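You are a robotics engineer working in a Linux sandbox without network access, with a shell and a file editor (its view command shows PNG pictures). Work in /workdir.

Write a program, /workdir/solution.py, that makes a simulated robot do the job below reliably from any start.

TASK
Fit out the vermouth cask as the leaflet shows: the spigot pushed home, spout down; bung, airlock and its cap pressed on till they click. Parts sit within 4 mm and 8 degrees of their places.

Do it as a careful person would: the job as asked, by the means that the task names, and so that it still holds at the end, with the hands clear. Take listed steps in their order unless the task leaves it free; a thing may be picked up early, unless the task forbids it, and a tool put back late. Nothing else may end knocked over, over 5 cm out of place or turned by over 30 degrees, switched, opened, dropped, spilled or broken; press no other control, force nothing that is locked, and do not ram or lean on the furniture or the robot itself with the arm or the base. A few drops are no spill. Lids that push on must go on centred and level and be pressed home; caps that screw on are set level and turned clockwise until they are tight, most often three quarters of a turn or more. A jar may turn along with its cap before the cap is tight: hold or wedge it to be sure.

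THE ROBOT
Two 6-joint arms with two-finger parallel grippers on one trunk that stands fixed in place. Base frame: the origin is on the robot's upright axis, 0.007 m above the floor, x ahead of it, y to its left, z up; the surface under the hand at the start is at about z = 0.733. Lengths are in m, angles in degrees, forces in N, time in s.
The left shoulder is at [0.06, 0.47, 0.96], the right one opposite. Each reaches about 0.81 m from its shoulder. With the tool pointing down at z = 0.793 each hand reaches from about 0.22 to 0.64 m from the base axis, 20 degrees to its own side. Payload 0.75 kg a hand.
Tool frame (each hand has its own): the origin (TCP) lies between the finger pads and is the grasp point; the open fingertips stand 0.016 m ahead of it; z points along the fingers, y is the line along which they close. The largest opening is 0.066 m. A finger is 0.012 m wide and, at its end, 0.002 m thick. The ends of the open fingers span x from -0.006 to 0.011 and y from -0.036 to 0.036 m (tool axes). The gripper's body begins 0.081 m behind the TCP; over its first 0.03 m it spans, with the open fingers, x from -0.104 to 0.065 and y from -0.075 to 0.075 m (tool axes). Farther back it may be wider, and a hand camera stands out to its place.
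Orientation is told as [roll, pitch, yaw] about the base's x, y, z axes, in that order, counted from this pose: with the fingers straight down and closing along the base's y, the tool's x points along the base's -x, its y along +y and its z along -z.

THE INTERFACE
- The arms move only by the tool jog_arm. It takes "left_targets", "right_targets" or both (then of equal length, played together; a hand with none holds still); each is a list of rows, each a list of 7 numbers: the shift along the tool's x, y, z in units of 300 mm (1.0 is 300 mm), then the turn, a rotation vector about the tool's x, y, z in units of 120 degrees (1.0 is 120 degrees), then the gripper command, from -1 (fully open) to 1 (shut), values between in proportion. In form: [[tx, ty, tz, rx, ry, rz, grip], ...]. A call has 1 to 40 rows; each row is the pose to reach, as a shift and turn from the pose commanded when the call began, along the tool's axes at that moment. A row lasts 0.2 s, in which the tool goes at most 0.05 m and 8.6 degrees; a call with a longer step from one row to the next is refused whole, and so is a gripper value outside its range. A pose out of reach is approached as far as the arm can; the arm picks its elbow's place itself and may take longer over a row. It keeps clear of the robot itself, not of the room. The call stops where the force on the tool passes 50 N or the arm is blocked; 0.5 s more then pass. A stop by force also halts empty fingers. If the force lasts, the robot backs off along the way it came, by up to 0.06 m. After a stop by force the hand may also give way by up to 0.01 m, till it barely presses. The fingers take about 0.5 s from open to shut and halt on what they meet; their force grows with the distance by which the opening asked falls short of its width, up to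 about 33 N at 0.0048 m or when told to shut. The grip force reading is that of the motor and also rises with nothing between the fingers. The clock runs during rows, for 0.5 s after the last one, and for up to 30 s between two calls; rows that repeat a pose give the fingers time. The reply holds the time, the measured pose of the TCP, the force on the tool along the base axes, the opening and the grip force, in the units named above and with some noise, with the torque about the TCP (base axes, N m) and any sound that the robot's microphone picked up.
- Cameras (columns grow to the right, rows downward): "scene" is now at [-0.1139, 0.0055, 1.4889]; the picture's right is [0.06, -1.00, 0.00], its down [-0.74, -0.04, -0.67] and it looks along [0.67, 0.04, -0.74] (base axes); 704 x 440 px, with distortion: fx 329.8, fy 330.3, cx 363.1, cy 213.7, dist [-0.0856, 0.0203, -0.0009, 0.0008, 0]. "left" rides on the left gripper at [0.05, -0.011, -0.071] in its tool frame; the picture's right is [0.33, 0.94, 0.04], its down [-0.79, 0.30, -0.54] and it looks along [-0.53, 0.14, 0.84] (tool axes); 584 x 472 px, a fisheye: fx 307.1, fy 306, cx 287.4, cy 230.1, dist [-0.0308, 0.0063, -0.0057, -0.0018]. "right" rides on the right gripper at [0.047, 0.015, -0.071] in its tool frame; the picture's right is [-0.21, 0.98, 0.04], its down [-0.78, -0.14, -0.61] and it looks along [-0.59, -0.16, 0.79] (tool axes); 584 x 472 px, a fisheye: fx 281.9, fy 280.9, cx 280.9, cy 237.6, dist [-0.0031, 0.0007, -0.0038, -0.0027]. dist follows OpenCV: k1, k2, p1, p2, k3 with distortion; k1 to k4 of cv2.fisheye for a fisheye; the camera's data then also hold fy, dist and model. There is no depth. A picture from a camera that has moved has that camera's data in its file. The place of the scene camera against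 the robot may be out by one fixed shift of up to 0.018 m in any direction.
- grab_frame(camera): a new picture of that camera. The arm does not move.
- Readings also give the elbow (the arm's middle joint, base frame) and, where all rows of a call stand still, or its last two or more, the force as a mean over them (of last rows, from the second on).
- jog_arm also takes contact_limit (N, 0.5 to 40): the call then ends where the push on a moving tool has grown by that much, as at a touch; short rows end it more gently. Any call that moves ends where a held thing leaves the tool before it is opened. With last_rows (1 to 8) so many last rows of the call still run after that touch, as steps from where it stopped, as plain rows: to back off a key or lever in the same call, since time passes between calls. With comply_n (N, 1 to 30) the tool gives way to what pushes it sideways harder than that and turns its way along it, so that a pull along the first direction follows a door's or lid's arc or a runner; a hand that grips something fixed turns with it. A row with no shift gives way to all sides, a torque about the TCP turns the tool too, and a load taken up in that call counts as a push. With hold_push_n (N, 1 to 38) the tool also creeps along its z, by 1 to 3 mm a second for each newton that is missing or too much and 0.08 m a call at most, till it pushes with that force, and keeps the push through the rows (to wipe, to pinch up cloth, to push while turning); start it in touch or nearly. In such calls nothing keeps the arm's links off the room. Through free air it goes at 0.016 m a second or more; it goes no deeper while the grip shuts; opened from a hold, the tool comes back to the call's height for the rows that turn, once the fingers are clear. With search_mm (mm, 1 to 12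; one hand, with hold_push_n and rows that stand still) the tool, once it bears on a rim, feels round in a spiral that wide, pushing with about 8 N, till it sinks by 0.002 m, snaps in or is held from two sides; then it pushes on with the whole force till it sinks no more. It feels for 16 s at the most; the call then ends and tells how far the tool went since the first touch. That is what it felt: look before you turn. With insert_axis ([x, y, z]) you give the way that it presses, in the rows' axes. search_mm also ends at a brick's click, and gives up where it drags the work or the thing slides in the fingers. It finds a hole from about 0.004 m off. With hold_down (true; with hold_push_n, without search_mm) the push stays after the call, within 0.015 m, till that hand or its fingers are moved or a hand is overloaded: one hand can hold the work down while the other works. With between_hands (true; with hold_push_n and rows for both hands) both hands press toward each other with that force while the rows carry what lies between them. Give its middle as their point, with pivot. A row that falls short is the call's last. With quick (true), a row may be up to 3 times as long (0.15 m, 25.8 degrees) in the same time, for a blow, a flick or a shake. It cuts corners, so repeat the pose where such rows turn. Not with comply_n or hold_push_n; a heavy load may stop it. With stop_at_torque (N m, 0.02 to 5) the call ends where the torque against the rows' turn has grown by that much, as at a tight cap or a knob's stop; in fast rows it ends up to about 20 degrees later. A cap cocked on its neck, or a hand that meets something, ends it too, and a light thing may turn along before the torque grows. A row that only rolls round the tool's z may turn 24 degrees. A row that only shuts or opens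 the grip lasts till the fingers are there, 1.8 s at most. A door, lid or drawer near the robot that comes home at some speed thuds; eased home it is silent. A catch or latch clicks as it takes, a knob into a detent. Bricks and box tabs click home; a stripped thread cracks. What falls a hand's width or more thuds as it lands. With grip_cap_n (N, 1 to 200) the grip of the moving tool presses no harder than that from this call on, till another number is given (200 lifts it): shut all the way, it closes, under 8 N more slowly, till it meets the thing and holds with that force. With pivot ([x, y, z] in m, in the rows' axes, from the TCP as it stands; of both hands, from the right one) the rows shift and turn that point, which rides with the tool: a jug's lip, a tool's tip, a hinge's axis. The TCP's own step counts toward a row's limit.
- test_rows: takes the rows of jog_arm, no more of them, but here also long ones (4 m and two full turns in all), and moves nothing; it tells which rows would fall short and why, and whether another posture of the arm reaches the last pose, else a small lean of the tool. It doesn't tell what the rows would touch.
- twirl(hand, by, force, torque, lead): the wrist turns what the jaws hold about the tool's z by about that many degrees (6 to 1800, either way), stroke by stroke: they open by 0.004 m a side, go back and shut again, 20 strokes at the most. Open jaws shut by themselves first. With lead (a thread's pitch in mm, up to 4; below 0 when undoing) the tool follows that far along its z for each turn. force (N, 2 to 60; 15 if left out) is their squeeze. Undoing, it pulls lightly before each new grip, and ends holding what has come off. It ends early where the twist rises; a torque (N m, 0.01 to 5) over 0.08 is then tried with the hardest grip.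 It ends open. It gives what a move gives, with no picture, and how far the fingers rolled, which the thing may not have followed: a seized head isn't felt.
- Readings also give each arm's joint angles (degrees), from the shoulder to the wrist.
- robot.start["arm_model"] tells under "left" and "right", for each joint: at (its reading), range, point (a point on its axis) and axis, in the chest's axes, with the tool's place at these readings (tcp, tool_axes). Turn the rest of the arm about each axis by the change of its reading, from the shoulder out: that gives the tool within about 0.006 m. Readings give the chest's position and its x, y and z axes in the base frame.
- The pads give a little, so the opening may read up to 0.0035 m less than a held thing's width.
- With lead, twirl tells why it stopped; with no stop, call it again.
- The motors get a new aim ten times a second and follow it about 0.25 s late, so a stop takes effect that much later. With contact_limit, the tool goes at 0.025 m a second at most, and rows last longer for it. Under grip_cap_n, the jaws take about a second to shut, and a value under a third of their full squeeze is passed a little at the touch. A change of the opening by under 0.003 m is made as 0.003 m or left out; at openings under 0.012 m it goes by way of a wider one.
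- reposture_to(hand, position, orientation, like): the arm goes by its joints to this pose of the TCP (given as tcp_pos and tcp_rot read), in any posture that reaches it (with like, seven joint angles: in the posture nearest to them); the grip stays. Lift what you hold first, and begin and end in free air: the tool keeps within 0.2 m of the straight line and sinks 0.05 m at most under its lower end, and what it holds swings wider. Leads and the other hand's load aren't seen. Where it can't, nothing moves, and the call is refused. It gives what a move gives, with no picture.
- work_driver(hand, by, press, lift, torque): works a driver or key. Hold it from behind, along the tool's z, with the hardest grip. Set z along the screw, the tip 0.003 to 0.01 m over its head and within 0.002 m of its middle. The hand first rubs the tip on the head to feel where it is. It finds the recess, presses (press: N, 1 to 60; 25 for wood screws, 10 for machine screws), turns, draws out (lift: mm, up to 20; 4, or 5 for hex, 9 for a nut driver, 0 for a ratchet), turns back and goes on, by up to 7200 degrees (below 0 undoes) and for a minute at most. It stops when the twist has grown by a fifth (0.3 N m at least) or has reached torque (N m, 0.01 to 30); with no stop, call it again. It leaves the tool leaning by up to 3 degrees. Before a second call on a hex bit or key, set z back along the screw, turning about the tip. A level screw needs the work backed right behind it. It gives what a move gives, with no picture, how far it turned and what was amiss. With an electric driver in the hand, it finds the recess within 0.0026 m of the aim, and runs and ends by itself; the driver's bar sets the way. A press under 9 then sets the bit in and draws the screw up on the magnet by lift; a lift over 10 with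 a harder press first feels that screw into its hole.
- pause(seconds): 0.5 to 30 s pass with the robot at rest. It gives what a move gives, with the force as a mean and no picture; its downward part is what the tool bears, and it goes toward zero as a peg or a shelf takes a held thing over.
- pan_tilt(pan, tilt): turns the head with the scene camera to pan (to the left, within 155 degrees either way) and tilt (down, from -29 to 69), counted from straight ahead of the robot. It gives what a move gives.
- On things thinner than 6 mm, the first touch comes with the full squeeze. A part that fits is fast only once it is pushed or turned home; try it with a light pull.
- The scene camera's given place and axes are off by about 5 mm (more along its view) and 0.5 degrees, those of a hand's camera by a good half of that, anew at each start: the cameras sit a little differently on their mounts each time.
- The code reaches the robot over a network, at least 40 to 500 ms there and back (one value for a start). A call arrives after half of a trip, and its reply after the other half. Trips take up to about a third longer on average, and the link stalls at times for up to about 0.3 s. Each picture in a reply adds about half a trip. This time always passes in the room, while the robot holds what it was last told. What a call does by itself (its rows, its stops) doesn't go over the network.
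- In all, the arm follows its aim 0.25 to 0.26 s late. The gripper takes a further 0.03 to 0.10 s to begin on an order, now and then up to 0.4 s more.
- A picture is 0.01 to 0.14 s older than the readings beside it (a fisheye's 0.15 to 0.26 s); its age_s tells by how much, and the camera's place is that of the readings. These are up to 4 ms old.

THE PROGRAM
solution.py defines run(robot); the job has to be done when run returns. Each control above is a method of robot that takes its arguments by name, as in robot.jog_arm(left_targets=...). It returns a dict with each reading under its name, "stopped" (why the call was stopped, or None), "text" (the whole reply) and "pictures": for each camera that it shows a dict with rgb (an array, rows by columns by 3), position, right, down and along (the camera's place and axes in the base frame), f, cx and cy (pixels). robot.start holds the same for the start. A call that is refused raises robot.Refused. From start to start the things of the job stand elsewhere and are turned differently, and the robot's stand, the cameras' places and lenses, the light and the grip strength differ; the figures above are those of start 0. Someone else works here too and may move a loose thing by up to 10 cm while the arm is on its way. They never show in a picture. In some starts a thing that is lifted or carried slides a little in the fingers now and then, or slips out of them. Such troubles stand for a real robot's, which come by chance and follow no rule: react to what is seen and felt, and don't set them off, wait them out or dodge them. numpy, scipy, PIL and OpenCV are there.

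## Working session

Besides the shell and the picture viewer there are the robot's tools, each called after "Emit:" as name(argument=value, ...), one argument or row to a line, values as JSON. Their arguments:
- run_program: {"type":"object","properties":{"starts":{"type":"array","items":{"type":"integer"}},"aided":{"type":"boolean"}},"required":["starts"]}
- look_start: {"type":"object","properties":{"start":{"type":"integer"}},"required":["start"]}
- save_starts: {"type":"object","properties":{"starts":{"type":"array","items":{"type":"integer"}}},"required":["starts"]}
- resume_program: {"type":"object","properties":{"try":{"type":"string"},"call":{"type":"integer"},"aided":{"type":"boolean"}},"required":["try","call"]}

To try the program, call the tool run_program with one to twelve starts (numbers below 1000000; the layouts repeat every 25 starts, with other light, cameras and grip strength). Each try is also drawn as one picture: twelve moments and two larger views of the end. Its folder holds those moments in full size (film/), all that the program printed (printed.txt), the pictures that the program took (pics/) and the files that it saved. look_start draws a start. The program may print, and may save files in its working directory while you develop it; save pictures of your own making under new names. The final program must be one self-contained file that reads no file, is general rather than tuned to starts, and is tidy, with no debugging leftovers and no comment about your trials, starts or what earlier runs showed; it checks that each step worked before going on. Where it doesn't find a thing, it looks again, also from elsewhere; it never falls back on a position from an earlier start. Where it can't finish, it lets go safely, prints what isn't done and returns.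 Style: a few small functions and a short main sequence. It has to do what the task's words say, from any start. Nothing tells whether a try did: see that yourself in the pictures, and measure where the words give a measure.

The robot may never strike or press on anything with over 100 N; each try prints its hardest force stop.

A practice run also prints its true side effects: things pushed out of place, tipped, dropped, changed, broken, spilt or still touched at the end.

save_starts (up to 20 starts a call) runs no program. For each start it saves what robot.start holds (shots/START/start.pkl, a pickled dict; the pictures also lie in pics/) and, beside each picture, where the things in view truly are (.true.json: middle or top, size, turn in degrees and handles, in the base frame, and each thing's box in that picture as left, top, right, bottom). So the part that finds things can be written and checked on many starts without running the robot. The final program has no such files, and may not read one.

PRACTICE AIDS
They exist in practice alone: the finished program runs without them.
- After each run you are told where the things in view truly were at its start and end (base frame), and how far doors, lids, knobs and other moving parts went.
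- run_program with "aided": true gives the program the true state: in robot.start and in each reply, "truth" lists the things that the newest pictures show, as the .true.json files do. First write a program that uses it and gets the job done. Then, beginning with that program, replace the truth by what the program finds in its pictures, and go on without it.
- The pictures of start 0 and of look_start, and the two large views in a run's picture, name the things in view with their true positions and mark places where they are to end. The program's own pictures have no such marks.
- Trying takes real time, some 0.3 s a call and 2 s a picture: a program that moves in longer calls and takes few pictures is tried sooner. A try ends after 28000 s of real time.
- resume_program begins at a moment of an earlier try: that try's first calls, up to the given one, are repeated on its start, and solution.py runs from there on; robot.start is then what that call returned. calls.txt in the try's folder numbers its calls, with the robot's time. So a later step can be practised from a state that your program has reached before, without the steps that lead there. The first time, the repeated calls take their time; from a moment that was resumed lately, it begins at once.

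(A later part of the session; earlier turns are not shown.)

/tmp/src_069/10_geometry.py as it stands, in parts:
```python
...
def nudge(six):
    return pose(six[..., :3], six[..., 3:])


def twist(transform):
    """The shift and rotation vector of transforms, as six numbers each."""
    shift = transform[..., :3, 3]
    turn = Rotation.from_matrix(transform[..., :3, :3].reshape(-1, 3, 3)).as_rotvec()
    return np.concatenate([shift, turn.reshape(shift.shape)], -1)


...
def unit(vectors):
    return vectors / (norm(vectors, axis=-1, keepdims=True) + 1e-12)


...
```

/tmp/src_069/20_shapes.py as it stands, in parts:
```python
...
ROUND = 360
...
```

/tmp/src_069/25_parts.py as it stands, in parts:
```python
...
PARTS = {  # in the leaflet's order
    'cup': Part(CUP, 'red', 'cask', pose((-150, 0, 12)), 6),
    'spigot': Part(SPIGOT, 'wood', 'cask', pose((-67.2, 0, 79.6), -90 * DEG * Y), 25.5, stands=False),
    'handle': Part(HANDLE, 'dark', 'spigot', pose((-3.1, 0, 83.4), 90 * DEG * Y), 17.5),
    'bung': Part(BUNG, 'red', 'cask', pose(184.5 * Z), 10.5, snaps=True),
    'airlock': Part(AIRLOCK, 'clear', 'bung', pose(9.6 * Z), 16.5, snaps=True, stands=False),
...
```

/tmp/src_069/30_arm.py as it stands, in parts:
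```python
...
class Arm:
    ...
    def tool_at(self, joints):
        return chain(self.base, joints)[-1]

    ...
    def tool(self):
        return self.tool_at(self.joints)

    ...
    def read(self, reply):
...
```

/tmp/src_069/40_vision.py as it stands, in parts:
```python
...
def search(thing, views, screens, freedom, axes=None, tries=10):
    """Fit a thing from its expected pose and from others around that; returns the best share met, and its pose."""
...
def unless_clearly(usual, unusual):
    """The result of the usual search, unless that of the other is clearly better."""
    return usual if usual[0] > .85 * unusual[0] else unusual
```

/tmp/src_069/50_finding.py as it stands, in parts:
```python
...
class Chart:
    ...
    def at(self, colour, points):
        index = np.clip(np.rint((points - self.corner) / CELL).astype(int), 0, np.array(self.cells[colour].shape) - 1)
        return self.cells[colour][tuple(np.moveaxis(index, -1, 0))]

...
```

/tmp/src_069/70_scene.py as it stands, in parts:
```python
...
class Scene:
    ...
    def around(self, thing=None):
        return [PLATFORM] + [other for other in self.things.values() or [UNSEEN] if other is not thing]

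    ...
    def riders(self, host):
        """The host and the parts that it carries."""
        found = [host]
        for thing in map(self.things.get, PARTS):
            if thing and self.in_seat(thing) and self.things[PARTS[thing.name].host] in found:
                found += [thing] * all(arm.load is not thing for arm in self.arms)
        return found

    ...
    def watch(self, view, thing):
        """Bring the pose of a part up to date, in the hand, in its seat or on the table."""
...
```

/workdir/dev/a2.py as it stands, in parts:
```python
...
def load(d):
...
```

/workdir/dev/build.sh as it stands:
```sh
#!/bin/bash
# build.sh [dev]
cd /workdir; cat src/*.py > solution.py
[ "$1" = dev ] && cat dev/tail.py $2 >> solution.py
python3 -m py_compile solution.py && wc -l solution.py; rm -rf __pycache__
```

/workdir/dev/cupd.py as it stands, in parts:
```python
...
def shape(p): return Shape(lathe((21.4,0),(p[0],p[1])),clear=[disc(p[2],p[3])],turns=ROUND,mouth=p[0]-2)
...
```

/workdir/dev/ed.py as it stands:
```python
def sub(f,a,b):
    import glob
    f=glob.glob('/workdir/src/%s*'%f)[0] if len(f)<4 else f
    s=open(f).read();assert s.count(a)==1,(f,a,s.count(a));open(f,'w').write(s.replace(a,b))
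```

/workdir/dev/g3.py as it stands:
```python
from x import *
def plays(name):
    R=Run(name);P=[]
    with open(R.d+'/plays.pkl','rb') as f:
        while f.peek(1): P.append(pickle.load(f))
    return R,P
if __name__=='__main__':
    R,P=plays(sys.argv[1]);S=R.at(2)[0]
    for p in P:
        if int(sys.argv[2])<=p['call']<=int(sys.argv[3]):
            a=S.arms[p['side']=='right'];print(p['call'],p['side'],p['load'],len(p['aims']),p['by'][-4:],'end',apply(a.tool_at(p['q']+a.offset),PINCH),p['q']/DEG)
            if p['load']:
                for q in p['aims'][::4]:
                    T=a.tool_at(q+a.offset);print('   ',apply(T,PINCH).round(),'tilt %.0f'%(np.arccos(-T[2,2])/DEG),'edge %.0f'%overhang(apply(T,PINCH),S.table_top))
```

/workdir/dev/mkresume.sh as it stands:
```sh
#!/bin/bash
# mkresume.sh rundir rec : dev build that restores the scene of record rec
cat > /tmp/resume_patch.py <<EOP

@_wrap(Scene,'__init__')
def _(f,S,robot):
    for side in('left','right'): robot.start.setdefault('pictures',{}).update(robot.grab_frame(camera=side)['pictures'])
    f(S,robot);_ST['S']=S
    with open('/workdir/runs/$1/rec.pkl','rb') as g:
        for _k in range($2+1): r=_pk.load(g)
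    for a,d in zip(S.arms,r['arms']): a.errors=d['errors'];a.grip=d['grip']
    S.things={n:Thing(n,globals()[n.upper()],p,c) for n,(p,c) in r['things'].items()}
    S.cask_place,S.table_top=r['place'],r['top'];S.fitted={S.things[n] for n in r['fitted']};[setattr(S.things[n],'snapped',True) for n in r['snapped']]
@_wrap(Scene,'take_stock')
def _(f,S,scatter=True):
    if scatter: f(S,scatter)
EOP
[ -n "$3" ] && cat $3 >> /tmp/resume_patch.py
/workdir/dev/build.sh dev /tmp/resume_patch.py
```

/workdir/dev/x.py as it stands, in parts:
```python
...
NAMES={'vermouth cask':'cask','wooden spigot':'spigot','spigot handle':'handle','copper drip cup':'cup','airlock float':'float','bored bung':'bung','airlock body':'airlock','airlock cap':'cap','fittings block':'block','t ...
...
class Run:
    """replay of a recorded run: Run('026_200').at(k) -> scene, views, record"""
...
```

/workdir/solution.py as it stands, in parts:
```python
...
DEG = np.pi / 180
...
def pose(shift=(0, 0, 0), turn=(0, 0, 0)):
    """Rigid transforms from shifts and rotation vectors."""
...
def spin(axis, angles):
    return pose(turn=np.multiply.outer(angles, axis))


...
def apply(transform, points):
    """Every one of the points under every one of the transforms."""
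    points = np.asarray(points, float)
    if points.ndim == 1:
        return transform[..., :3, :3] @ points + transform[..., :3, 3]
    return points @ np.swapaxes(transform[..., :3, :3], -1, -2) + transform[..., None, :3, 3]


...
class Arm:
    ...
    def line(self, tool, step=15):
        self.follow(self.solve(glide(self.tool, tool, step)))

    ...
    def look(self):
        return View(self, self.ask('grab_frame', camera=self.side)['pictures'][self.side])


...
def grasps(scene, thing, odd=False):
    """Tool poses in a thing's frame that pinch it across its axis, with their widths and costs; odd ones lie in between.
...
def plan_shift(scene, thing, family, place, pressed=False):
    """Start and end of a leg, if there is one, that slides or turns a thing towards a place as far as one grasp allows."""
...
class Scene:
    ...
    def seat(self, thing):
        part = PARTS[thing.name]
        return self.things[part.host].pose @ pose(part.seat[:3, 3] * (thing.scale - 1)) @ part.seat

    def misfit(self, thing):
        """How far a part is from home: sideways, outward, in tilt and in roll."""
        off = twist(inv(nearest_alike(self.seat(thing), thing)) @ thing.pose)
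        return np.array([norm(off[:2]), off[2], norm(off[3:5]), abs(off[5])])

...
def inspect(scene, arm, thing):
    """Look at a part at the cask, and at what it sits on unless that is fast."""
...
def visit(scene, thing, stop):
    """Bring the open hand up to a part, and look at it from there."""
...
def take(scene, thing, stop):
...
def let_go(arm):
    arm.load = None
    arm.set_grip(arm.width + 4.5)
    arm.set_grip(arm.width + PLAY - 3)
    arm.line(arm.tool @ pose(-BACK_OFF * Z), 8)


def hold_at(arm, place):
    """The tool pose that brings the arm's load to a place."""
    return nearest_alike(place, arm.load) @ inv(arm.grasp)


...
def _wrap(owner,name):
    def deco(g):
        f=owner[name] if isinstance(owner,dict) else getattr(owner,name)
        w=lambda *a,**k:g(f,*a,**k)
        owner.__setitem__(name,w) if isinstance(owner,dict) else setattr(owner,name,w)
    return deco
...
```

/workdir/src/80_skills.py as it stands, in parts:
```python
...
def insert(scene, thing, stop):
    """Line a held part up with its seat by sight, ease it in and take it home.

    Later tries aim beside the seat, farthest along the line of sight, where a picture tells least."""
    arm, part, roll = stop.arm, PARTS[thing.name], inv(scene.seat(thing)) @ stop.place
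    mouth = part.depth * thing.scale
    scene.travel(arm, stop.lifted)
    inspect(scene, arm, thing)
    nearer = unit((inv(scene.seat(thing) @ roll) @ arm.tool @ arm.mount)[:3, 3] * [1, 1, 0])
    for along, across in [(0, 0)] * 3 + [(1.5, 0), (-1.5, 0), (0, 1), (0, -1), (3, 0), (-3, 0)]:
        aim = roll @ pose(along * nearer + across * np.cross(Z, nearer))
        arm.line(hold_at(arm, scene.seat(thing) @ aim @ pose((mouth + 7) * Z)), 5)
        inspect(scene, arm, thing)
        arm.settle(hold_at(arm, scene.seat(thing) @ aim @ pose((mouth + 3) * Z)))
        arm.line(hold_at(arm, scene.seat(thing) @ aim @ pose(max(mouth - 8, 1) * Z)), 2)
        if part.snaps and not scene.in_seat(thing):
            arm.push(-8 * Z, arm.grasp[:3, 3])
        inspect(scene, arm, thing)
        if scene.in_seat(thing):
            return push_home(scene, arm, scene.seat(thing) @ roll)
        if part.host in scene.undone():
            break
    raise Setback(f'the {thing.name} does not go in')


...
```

View /workdir/runs/072_start1014/film.png

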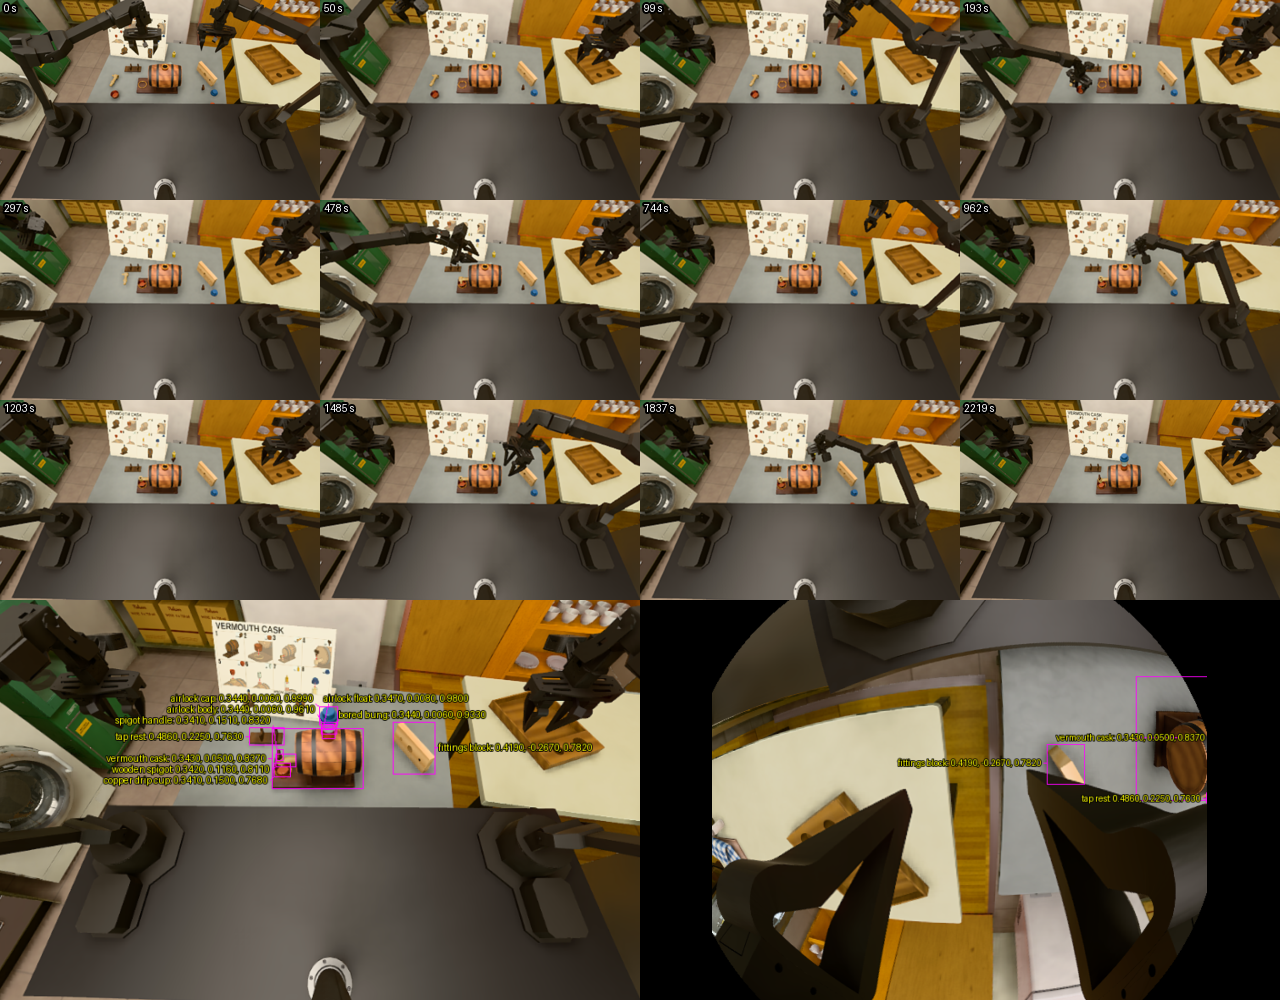

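```bash
cd /workdir/dev; cp ../solution.py /tmp/solution_072.py; cat > exp_float.py <<'E'

def _truth(arm,S,tag):
    v=arm.look();T={t['name']:t for t in v.picture['truth'] or []}
    if 'airlock float' in T and 'airlock body' in T:
        d=(np.array(T['airlock float']['centre'])-T['airlock body']['centre'])*1e3;print(tag,d,'%.1f'%norm(d[:2]),T['airlock float']['size'],flush=True)
def assemble(S):
    f=S.things['float'];f.pose=S.seat(f)
    start,end=plan_shift(S,f,grasps(S,f),S.seat(f));arm=start.arm
    visit(S,f,start);_truth(arm,S,'start');print('k',f.scale)
    for ang in (0,60,120,180,240,300):
        take(S,f,start)
        arm.line(hold_at(arm,pose(apply(spin(Z,ang*DEG),6.5*X)+.5*Z)@S.seat(f)),2)
        _truth(arm,S,'held %d'%ang)
        let_go(arm);inspect(S,arm,f);_truth(arm,S,'free %d %s'%(ang,S.misfit(f)/[1,1,DEG,DEG]))
E
./mkresume.sh 071_start2017 51 exp_float.py; sed -i 's/^\[ -n "$3" \] && cat $3/[ -n "$3" ] \&\& cat $3/' mkresume.sh; tail -5 ../solution.py
```

```text
1688 solution.py
    for ang in (0,60,120,180,240,300):
        take(S,f,start)
        arm.line(hold_at(arm,pose(apply(spin(Z,ang*DEG),6.5*X)+.5*Z)@S.seat(f)),2)
        _truth(arm,S,'held %d'%ang)
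        let_go(arm);inspect(S,arm,f);_truth(arm,S,'free %d %s'%(ang,S.misfit(f)/[1,1,DEG,DEG]))
```

Emit:
resume_program(
  try="071_start2017",
  call=268,
  aided=true,
)

```text
start 2017: the program ran to its end; ended at 1036 s after 187 calls; force stops 1, the hardest at 50 N; side effects: none; picture: runs/073_start2017/film.png
truly, at the start (base frame, m): vermouth cask middle [0.411, 0.058, 0.851], turned -79.0 degrees; wooden spigot middle [0.564, 0.238, 0.759], turned -49.0 degrees; spigot handle middle [0.435, -0.205, 0.767], turned 51.0 degrees; copper drip cup middle [0.303, 0.215, 0.76], turned 32.0 degrees; airlock float middle [0.395, -0.293, 0.773], turned -138.0 degrees; bored bung middle [0.349, -0.213, 0.76], turned 68.0 degrees; airlock body middle [0.315, -0.083, 0.766], turned 45.0 degrees; airlock cap middle [0.493, -0.067, 0.76], turned 30.0 degrees; tap rest middle [0.411, 0.27, 0.768], turned -108.0 degrees
truly, at the end (base frame, m): vermouth cask middle [0.411, 0.058, 0.851], turned -79.0 degrees; wooden spigot middle [0.339, 0.043, 0.821], turned -79.0 degrees; spigot handle middle [0.301, 0.036, 0.846], turned 101.0 degrees; copper drip cup middle [0.302, 0.036, 0.773], turned -153.0 degrees; airlock float middle [0.461, 0.064, 1.012], turned -167.0 degrees; bored bung middle [0.46, 0.067, 0.958], turned 167.0 degrees; airlock body middle [0.46, 0.067, 0.991], turned 107.0 degrees; airlock cap middle [0.493, -0.067, 0.76], turned 30.0 degrees; tap rest middle [0.411, 0.27, 0.768], turned -108.0 degrees
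start [ 1.  3. 21.] 3.2 [0.027, 0.027, 0.055]
k 1.073350115283172
held 0 [ 4.  0. 21.] 4.0 [0.027, 0.027, 0.055]
free 0 [3.6 0.1 0.8 0.4] [ 3.  0. 21.] 3.0 [0.027, 0.027, 0.055]
held 60 [ 1.  4. 22.] 4.1 [0.027, 0.027, 0.055]
free 60 [ 1.9 -0.   0.2  0.2] [ 0.  3. 21.] 3.0 [0.027, 0.027, 0.055]
held 120 [-2.  4. 23.] 4.5 [0.027, 0.027, 0.055]
free 120 [ 2.5 -0.   0.3  0.1] [-2.  4. 21.] 4.5 [0.027, 0.027, 0.055]
Looking again, because the left hand missed the float
start [-2.  4. 21.] 4.5 [0.027, 0.027, 0.055]
k 1.073350115283172
held 0 [ 4.  0. 21.] 4.0 [0.027, 0.027, 0.055]
free 0 [2.9 0.  0.4 0.1] [ 3.  1. 21.] 3.2 [0.027, 0.027, 0.055]
held 60 [ 1.  4. 23.] 4.1 [0.027, 0.027, 0.055]
free 60 [1.9 0.  0.2 0. ] [ 0.  3. 21.] 3.0 [0.027, 0.027, 0.055]
held 120 [-2.  4. 23.] 4.5 [0.027, 0.027, 0.055]
free 120 [3.4 0.6 0.1 0. ] [-1.  4. 21.] 4.1 [0.027, 0.027, 0.055]
held 180 [-4.  2. 21.] 4.5 [0.027, 0.027, 0.055]
free 180 [ 2.8 -0.   0.4  0.1] [-4.  1. 21.] 4.1 [0.027, 0.027, 0.055]
held 240 [-3. -3. 21.] 4.2 [0.027, 0.027, 0.055]
free 240 [3.3 0.  0.4 0.2] [-2. -3. 21.] 3.6 [0.027, 0.027, 0.055]
held 300 [ 2. -4. 21.] 4.5 [0.027, 0.027, 0.055]
free 300 [ 4.1 -0.2  0.7  0.3] [ 1. -3. 21.] 3.2 [0.027, 0.027, 0.055]
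Not fitted: cap
floL ! floL | fitted 5 | real 328 cpu 37
```

```bash
cd /workdir/dev; cat > g5.py <<'E'
from g3 import *
import collections
C=collections.Counter();shown=0
for d in sorted(glob.glob('/workdir/runs/0[5-7]*/plays.pkl')):
    name=d.split('/')[-2]
    if int(name[:3]) not in (58,59,66,67,71): continue
    R,P=plays(name)
    if len(R.rec)<20: continue
    S=R.at(2)[0];G=[]
    for p in P:
        if 'settle' in p['by']:
            if G and G[-1][-1]['call']==p['call']-1 and G[-1][-1]['by']==p['by']: G[-1].append(p)
            else: G.append([p])
    for g in G:
        a=S.arms[g[0]['side']=='right'];who=g[0]['by'][g[0]['by'].index('settle')-1]
        E=[twist(inv(a.tool_at(p['goal'] if 0 else g[-1]['goal']))@a.tool_at(p['q']+a.offset)) for p in g]
        bad=len(g)==4 and norm(E[-1]*np.repeat([1,40],3))>2
        C[who,g[0]['load'] if who=='push_home' else '',len(g),bool(bad)]+=1
        if bad and (who!='push_home' or g[0]['load'] in('float','cup')) and shown<14:
            shown+=1;print(name,who,g[0]['load'],(g[0]['q']/DEG).round())
            print('    ',*['%.1f'%norm(e[:3]) for e in E],*[np.rint((p['q']+a.offset-g[-1]['goal'])/DEG*100).astype(int) for p in g])
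for k in sorted(C): print(*k,C[k],end='; ')
E
python g5.py
```

```text
058_start825 take None [-62.  38. 113.  57.  53.  38.]
     4.2 3.0 2.4 2.4 [  25    1   18  -92    4 -127] [  23    5   14  -62  -28 -156] [  19    0   19  -38  -26 -157] [  19    1   19  -38  -25 -158]
058_start826 take None [ -31.   35.  100.   11.   61. -125.]
     3.6 3.6 3.6 3.6 [ -9 -33 -21 -20  24  39] [ -9 -33 -21 -20  24  39] [ -9 -33 -21 -20  24  39] [ -9 -33 -21 -20  24  39]
058_start826 push_home float [52. 29. 62. -2. 57.  5.]
     2.9 2.8 2.8 2.8 [ -1 -21  -1 -27 -24  21] [ -8 -19  -1  -4 -25 -26] [-11 -19  -1   5 -25 -26] [-11 -19  -1   5 -25 -26]
058_start828 insert airlock [  61.   58.   48. -125.   24.  -52.]
     4.0 3.1 2.4 2.2 [-12   9  33 -11  12  21] [  2   9  26 -12   7  39] [  3   8  29 -65  20  84] [  3 -23  29 -89  14  90]
058_start829 take None [ 45.  30. 109.  16.  42.  97.]
     1.8 1.8 2.2 2.3 [ -3  15  10  10  -1 -23] [  3  16  10  13  -8 -21] [  3  -7 -22   2   4  -2] [  2 -11 -21  -2   5   4]
058_start829 take None [  40.   59.   53.  -19.   45. -137.]
     2.3 2.3 2.3 2.3 [  8  -4  51 -21 -49  19] [  8  -4  51 -21 -49  19] [  8  -4  51 -21 -49  19] [  8  -4  51 -21 -49  19]
058_start829 insert handle [  81.   51.   52.  -26.   59. -116.]
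     2.4 2.3 2.3 2.3 [  7  -2  53 -36 -36  56] [  7   0  47 -36 -33  55] [  7   0  47 -36 -33  55] [  7   0  47 -36 -33  55]
058_start829 insert bung [  65.   41.   56.  -15.   49. -152.]
     3.0 2.4 2.4 2.4 [ 14 -23  86 -28 -48  30] [  4  -7  56 -19 -43  12] [  4  -7  56 -19 -43  12] [  4  -7  56 -19 -43  12]
058_start840 take None [ 30.  60.  57.  28.  27. 140.]
     2.4 2.4 2.4 2.4 [-13 -16  65  47 -43 -52] [-13 -16  65  47 -43 -52] [-13 -16  65  47 -43 -52] [-13 -16  65  47 -43 -52]
058_start847 take None [ 48.  47.  75.   5.  29. -10.]
     3.6 3.6 3.6 2.4 [  2  -9  71  28 -46 -27] [  2  -9  71  28 -46 -27] [  2  -9  71  28 -46 -27] [  1   7  35  28 -41 -27]
058_start847 insert handle [ 55.  51.  48.  22.  59. -50.]
     2.4 2.4 2.5 2.5 [  5  -8 -25 -21   2  20] [ -6 -12  75  30 -69 -48] [-13 -12  26 -31 -11  30] [-13  59 -82  -6  65  10]
058_start847 insert bung [51. 49. 48. -5. 24.  3.]
     2.5 2.5 2.6 2.3 [ -9  31 -84  10  42 -34] [ -9  31 -84  10  42 -34] [ -8  27 -72 -11  24 -14] [ -6  26 -62 -31  15  16]
058_start847 insert bung [50. 49. 48. -2. 24.  1.]
     3.2 2.6 2.6 2.6 [ -4  -6 -31  38   5 -30] [ -3   1  64  23 -94 -25] [ -2   3  29   9  -5 -20] [ -3   1  32  12 -10 -27]
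058_start863 insert cap [-40.  17.  73.  13.  76. 144.]
     1.7 3.0 3.1 3.5 [ -7  17   0   3  16 -17] [  1  16  32   0 -39 -12] [  6 -24 -18  -1  24  15] [ 10 -25 -16   7  -9  24]
insert  1 False 214; insert  2 False 65; insert  3 False 29; insert  4 False 33; insert  4 True 26; press_on_top  1 False 16; press_on_top  2 False 3; press_on_top  4 True 1; push_home cup 1 False 48; push_home cup 2 False 3; push_home cup 3 False 1; push_home cup 4 True 4; push_home float 1 False 37; push_home float 2 False 3; push_home float 3 False 1; push_home float 4 False 3; push_home float 4 True 28; push_home handle 1 False 15; push_home handle 2 False 3; push_home handle 3 False 3; push_home handle 4 False 2; push_home handle 4 True 31; push_home spigot 1 False 72; push_home spigot 2 False 3; push_home spigot 3 False 3; push_home spigot 4 False 1; push_home spigot 4 True 10; set_down  1 False 18; set_down  2 False 7; set_down  3 False 6; set_down  4 False 5; set_down  4 True 4; take  1 False 317; take  2 False 68; take  3 False 41; take  4 False 37; take  4 True 12; 
```

```bash
cd /workdir/dev; cat > g6.py <<'E'
from x import *
O=[]
for d in sorted(glob.glob('/workdir/runs/0[4-6]*/rec.pkl')):
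    try: R=Run(d.split('/')[-2])
    except Exception: continue
    tr=lambda r:{NAMES.get(t['name']):np.array(t['centre'])*1e3 for v in r['views'] for t in v['pic'].get('truth') or []}
    for k,r in enumerate(R.rec):
        if k and r['kind']=='watch' and r['name']=='float' and all(a['load']!='float' for a in r['arms']) and any(a['load']=='float' for a in R.rec[k-1]['arms']):
            T=tr(r);T0=tr(R.rec[k-1])
            if not('float' in T and 'airlock' in T and 'float' in T0 and 'airlock' in T0) or norm(T['float']-T['airlock'])>30: continue
            S,V,_=R.at(k);f=S.things['float'];y=unit(V[0].tool[:3,1]*[1,1,0]);B=np.array([np.cross(Z,y),y])
            pred=f.middle-S.seat(f)[:3,3];r0=R.rec[k-1]['things']
            w=[a['width'] for a in R.rec[k-1]['arms'] if a['load']=='float'][0]
            S.watch(V[0],f)
            O.append([*B@(T['float']-T['airlock']),*B@pred,pred[2]-25.6*f.scale,*B@(f.middle-S.seat(f)[:3,3]),w,np.arccos(-V[0].tool[2,2]*.9999)/DEG,(T['float']-T['airlock'])[2]/f.scale])
O=np.array(O);np.set_printoptions(precision=2);print(len(O),'true xy, pred xyz, seen xy, w, tilt, dz');print(O.mean(0));print(O.std(0))
print('true-pred',(O[:,:2]-O[:,2:4]).std(0),'true-seen',(O[:,:2]-O[:,5:7]).std(0))
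np.set_printoptions(precision=1);print(O[np.argsort(-norm(O[:,:2],axis=1))[:14]]);print(np.sort(norm(O[:,5:7],axis=1))[-25:])
E
python g6.py
```

```text
Traceback (most recent call last):
  File "/workdir/dev/g6.py", line 14, in <module>
    S.watch(V[0],f)
    ~~~~~~~^^^^^^^^
  File "/workdir/src/70_scene.py", line 179, in watch
    raise Setback(f'the {thing.name} is not where it should be')
x.Setback: the float is not where it should be
```

```bash
cd /workdir/dev; cp /tmp/solution_072.py ../solution.py; sed -i 's/^            S.watch(V\[0\],f)/            with suppress(Setback): S.watch(V[0],f)/' g6.py; python g6.py
```

```text
139 true xy, pred xyz, seen xy, w, tilt, dz
[-0.78  0.09 -0.31 -0.16  2.73 -0.24 -0.05  7.61 26.97 19.44]
[ 1.46  0.9   0.84  0.81  1.66  1.08  0.71  0.42 14.52  0.46]
true-pred [1.7  1.02] true-seen [1.77 0.72]
[[-4.2  0.6 -0.  -0.5  6.  -0.3 -0.3  8.  10.4 18.9]
 [-4.2  0.6 -0.8 -0.5  5.2  0.1 -0.3  8.  10.2 18.9]
 [-4.2  0.6 -0.7 -0.7  5.7 -0.3 -0.2  8.   9.9 18.9]
 [-4.   1.   0.8 -1.4  2.3  0.7 -0.9  7.8 46.2 19.8]
 [-4.1  0.8  2.  -1.9 10.8  1.6 -0.1  8.2  8.6 18.9]
 [-2.  -3.5  0.3  0.1  5.1  3.4 -0.9  7.1 28.  19.9]
 [-3.4  1.2 -0.2  0.   5.9 -0.2  0.2  8.  10.4 18.9]
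 [-3.6 -0.1  0.2 -0.6  6.2 -0.1 -0.4  8.   9.9 18.9]
 [-3.4  1.2  0.8 -0.3  3.9  1.8  0.8  7.1 30.7 19.9]
 [-3.6 -0.4  0.2  0.2 -0.5 -1.2 -0.6  7.4 18.4 19. ]
 [-3.6  0.3 -1.8 -1.2  4.4 -1.3 -0.5  8.2 24.9 18.9]
 [-3.6 -0.2  0.3 -0.7  5.5  0.2 -1.   8.2 16.1 18.9]
 [-3.6  0.3  0.  -0.2  2.8 -0.6 -0.1  7.1 19.2 19.9]
 [-2.9  1.2  0.1 -2.   6.4  0.5 -0.8  8.2 10.9 18.9]]
[1.5 1.6 1.6 1.6 1.6 1.6 1.7 1.9 1.9 1.9 1.9 2.  2.  2.1 2.3 2.4 2.6 2.6 2.6 2.7 2.8 3.3 3.6 3.7 3.8]
```

```bash
cd /workdir/dev; cat > g7.py <<'E'
from x import *
import x
from multiprocessing import Pool
tr=lambda r:{NAMES.get(t['name']):np.array(t['centre'])*1e3 for v in r['views'] for t in v['pic'].get('truth') or []}
def cases(d):
    try: R=Run(d.split('/')[-2])
    except Exception: return []
    out=[];first=True
    for k,r in enumerate(R.rec):
        if k and r['kind']=='watch' and r['name']=='float' and all(a['load']!='float' for a in r['arms']):
            T=tr(r)
            if not('float' in T and 'airlock' in T) or norm(T['float']-T['airlock'])>30: continue
            S,V,_=R.at(k);out.append((R.name,first,S,V[0],T['float']-T['airlock']));first=False
    return out[:6]
if __name__=='__main__':
    C=sum(map(cases,sorted(glob.glob('/workdir/runs/0[4-6]*/rec.pkl'))),[]);pickle.dump(C,open('/tmp/float_cases.pkl','wb'))
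    print(len(C),np.sort([norm(c[4][:2]) for c in C if c[1] and c[0][:3] not in('066',)]))
E
python g7.py
cat > g8.py <<'E'
from x import *
from multiprocessing import Pool
C=pickle.load(open('/tmp/float_cases.pkl','rb'))
def slid(self, thing, views):
        sight = views, [other for other in self.around() if other not in self.riders(thing)]
        met, place = unless_clearly(search(thing, *sight, (1, 1, 2, 1.5, 1.5, 15), thing.pose, 12),
                                    search(thing, *sight, (3, 3, 4, 10, 10, 35), thing.pose, 30 * (thing.shape.turns < ROUND) + 2))
        off = twist(inv(self.seat(thing)) @ place)
        sunk = replace(thing, pose=self.seat(thing) @ nudge(off * [.5, .5, 0, 0, 0, 1]))
        return unless_clearly(search(sunk, *sight, (LOOSE, LOOSE, .3, .7, .7, 3), sunk.pose, TRIES), (met * (off[2] > -2), place))
def job(a):
    global LOOSE,TRIES
    z,LOOSE,TRIES=a;PARTS['float'].seat=pose(z*Z);O=[]
    for name,first,S,v,t in C:
        f=S.things['float'];y=unit(v.tool[:3,1]*[1,1,0]);B=np.array([np.cross(Z,y),y,Z])
        met,p=slid(S,f,[v]);g=replace(f,pose=p)
        O.append([*(B@t)[:2],*B@(g.middle-apply(S.seat(f),25.6*f.scale*Z)),met,first])
    O=np.array(O);e=O[:,2:4]-O[:,:2];big=norm(O[:,:2],axis=1)>2.9;seen=norm(O[:,2:4],axis=1)
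    print(a,'bias',e.mean(0),'sd',e.std(0),'high',(np.abs(O[:,4])>2).sum(),'of',len(O),'big',big.sum(),'caught',(seen[big]>2.6).sum(),'false',(seen[norm(O[:,:2],axis=1)<2.1]>2.6).sum(),'met %.2f'%O[:,5].mean(),flush=True)
Pool(2).map(job,[(25.5,1,6),(26.9,1,6),(26.9,2.5,12),(26.2,2.5,12)],1)
E
time python g8.py
```

```text
139 [0.  0.  0.  0.  0.  0.  0.  0.  0.  0.  0.  0.  0.  0.  0.  1.  1.  1.  1.  1.  1.  1.  1.  1.  1.  1.  1.  1.  1.  1.  1.  1.  1.  1.  1.  1.  1.  1.  1.  1.  1.  1.  1.  1.  1.  1.  1.  1.  1.
 1.  1.  1.  1.  1.  1.  1.  1.  1.  1.  1.  1.  1.  1.  1.  1.  1.  1.  1.  1.4 1.4 1.4 1.4 1.4 1.4 1.4 1.4 1.4 1.4 1.4 1.4 1.4 1.4 1.4 1.4 1.4 1.4 1.4 2.  2.  2.  2.  2.  2.  2.  2.2 2.2 2.2 2.2
 2.2 2.2 2.2 2.2 2.2 2.2]
(26.9, 1, 6) bias [ 0.8 -0.1] sd [1.2 1.1] high 10 of 139 big 12 caught 2 false 3 met 0.45
(25.5, 1, 6) bias [ 0.2 -0.1] sd [1.4 1.1] high 22 of 139 big 12 caught 3 false 4 met 0.45
(26.2, 2.5, 12) bias [ 0.4 -0.1] sd [1.3 1. ] high 2 of 139 big 12 caught 12 false 6 met 0.47
(26.9, 2.5, 12) bias [ 1.  -0.1] sd [1.4 1. ] high 2 of 139 big 12 caught 10 false 10 met 0.47
real	1m23.022s
user	2m42.089s
sys	0m0.216s
```

```bash
cd /workdir/dev; python - <<'E'
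import glob,re,numpy as np,collections
D=collections.defaultdict(list)
for f in glob.glob('../runs/0[5-7]*/log.txt'):
    for m in re.finditer(r'watch#\d+ (\w+) seat .*misfit \[([^\]]*)\]',open(f).read()):
        v=np.array(m[2].split(),float);D[m[1]].append(np.hypot(*v[:2]))
for k,v in D.items(): print(k,len(v),np.sort(v)[-12:].round(1))
E
cat > /tmp/e1.py <<'E'
from ed import sub
sub('25',"pose(25.5 * Z), 41),","pose(26.2 * Z), 40.3, play=2.5),")
sub('25',"""    snaps: bool = False
""","""    play: float = 1         # how far it tends to shift sideways in there
    snaps: bool = False
""")
sub('70',"""        off = twist(inv(self.seat(thing)) @ place)
""","""        off, play = twist(inv(self.seat(thing)) @ place), PARTS[thing.name].play
""")
sub('70',"(1, 1, .3, .7, .7, 3), sunk.pose, 6)","(play, play, .3, .7, .7, 3), sunk.pose, 12)")
sub('70',"LIMITS * [2, 1, 1, 1]  # the others are centred by their seats","LIMITS * [1.6, 1, 1, 1]  # the others are guided by their seats")
E
PYTHONPATH=. python /tmp/e1.py; cat badcup.py; grep -n "search_seated" ../src/*
```

```text
cup 58 [1.9 1.9 2.  2.1 2.1 2.2 2.6 3.5 3.9 4.4 6.  6.1]
spigot 459 [1.7 1.7 1.7 1.7 1.8 1.9 2.3 2.3 2.3 2.5 2.8 3.9]
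handle 136 [1.4 1.4 1.4 1.4 1.4 1.5 1.6 1.6 1.6 1.7 1.7 2.6]
bung 54 [0.4 0.4 0.4 0.4 0.5 0.6 0.6 0.8 0.8 0.9 1.1 1.2]
airlock 114 [1.4 1.4 1.4 1.5 1.6 1.9 2.2 2.2 2.3 2.3 2.8 3.5]
float 138 [2.7 2.8 2.9 3.3 3.3 3.4 3.5 3.6 3.9 4.  4.1 4.2]
cap 45 [0.3 0.3 0.4 0.4 0.4 0.5 0.5 0.5 0.5 0.5 0.6 0.7]
@_wrap(globals(),'push_home')
def _(f,S,a,place):
    if a.load.name=='cup' and not _ST.get('bad'):
        _ST['bad']=1;a.line(hold_at(a,place@pose(8*Z)),3);place=place@pose(apply(spin(Z,S.cask_place[0,3]),4*X));a.settle(hold_at(a,place@pose(8*Z)));place=place@pose(1.5*Z)
    f(S,a,place)
../src/70_scene.py:116:                met, place = self.search_seated(thing, best) if seated else search(thing, best, known, (2, 2, 1, 1, 1, 6))
../src/70_scene.py:160:    def search_seated(self, thing, views):
../src/70_scene.py:174:            met, place = self.search_seated(thing, [view])
```

```bash
cd /workdir/dev; cat > badfloat.py <<'E'
@_wrap(globals(),'push_home')
def _(f,S,a,place):
    if a.load.name=='float' and not _ST.get('bad'):
        _ST['bad']=1;a.line(hold_at(a,place@pose(3*Z)),3);place=pose(apply(spin(Z,S.cask_place[0,3]),5*X))@place
    f(S,a,place)
E
./build.sh dev /workdir/dev/badfloat.py; cp -r ../src /tmp/src_074
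```

```text
1667 solution.py
```

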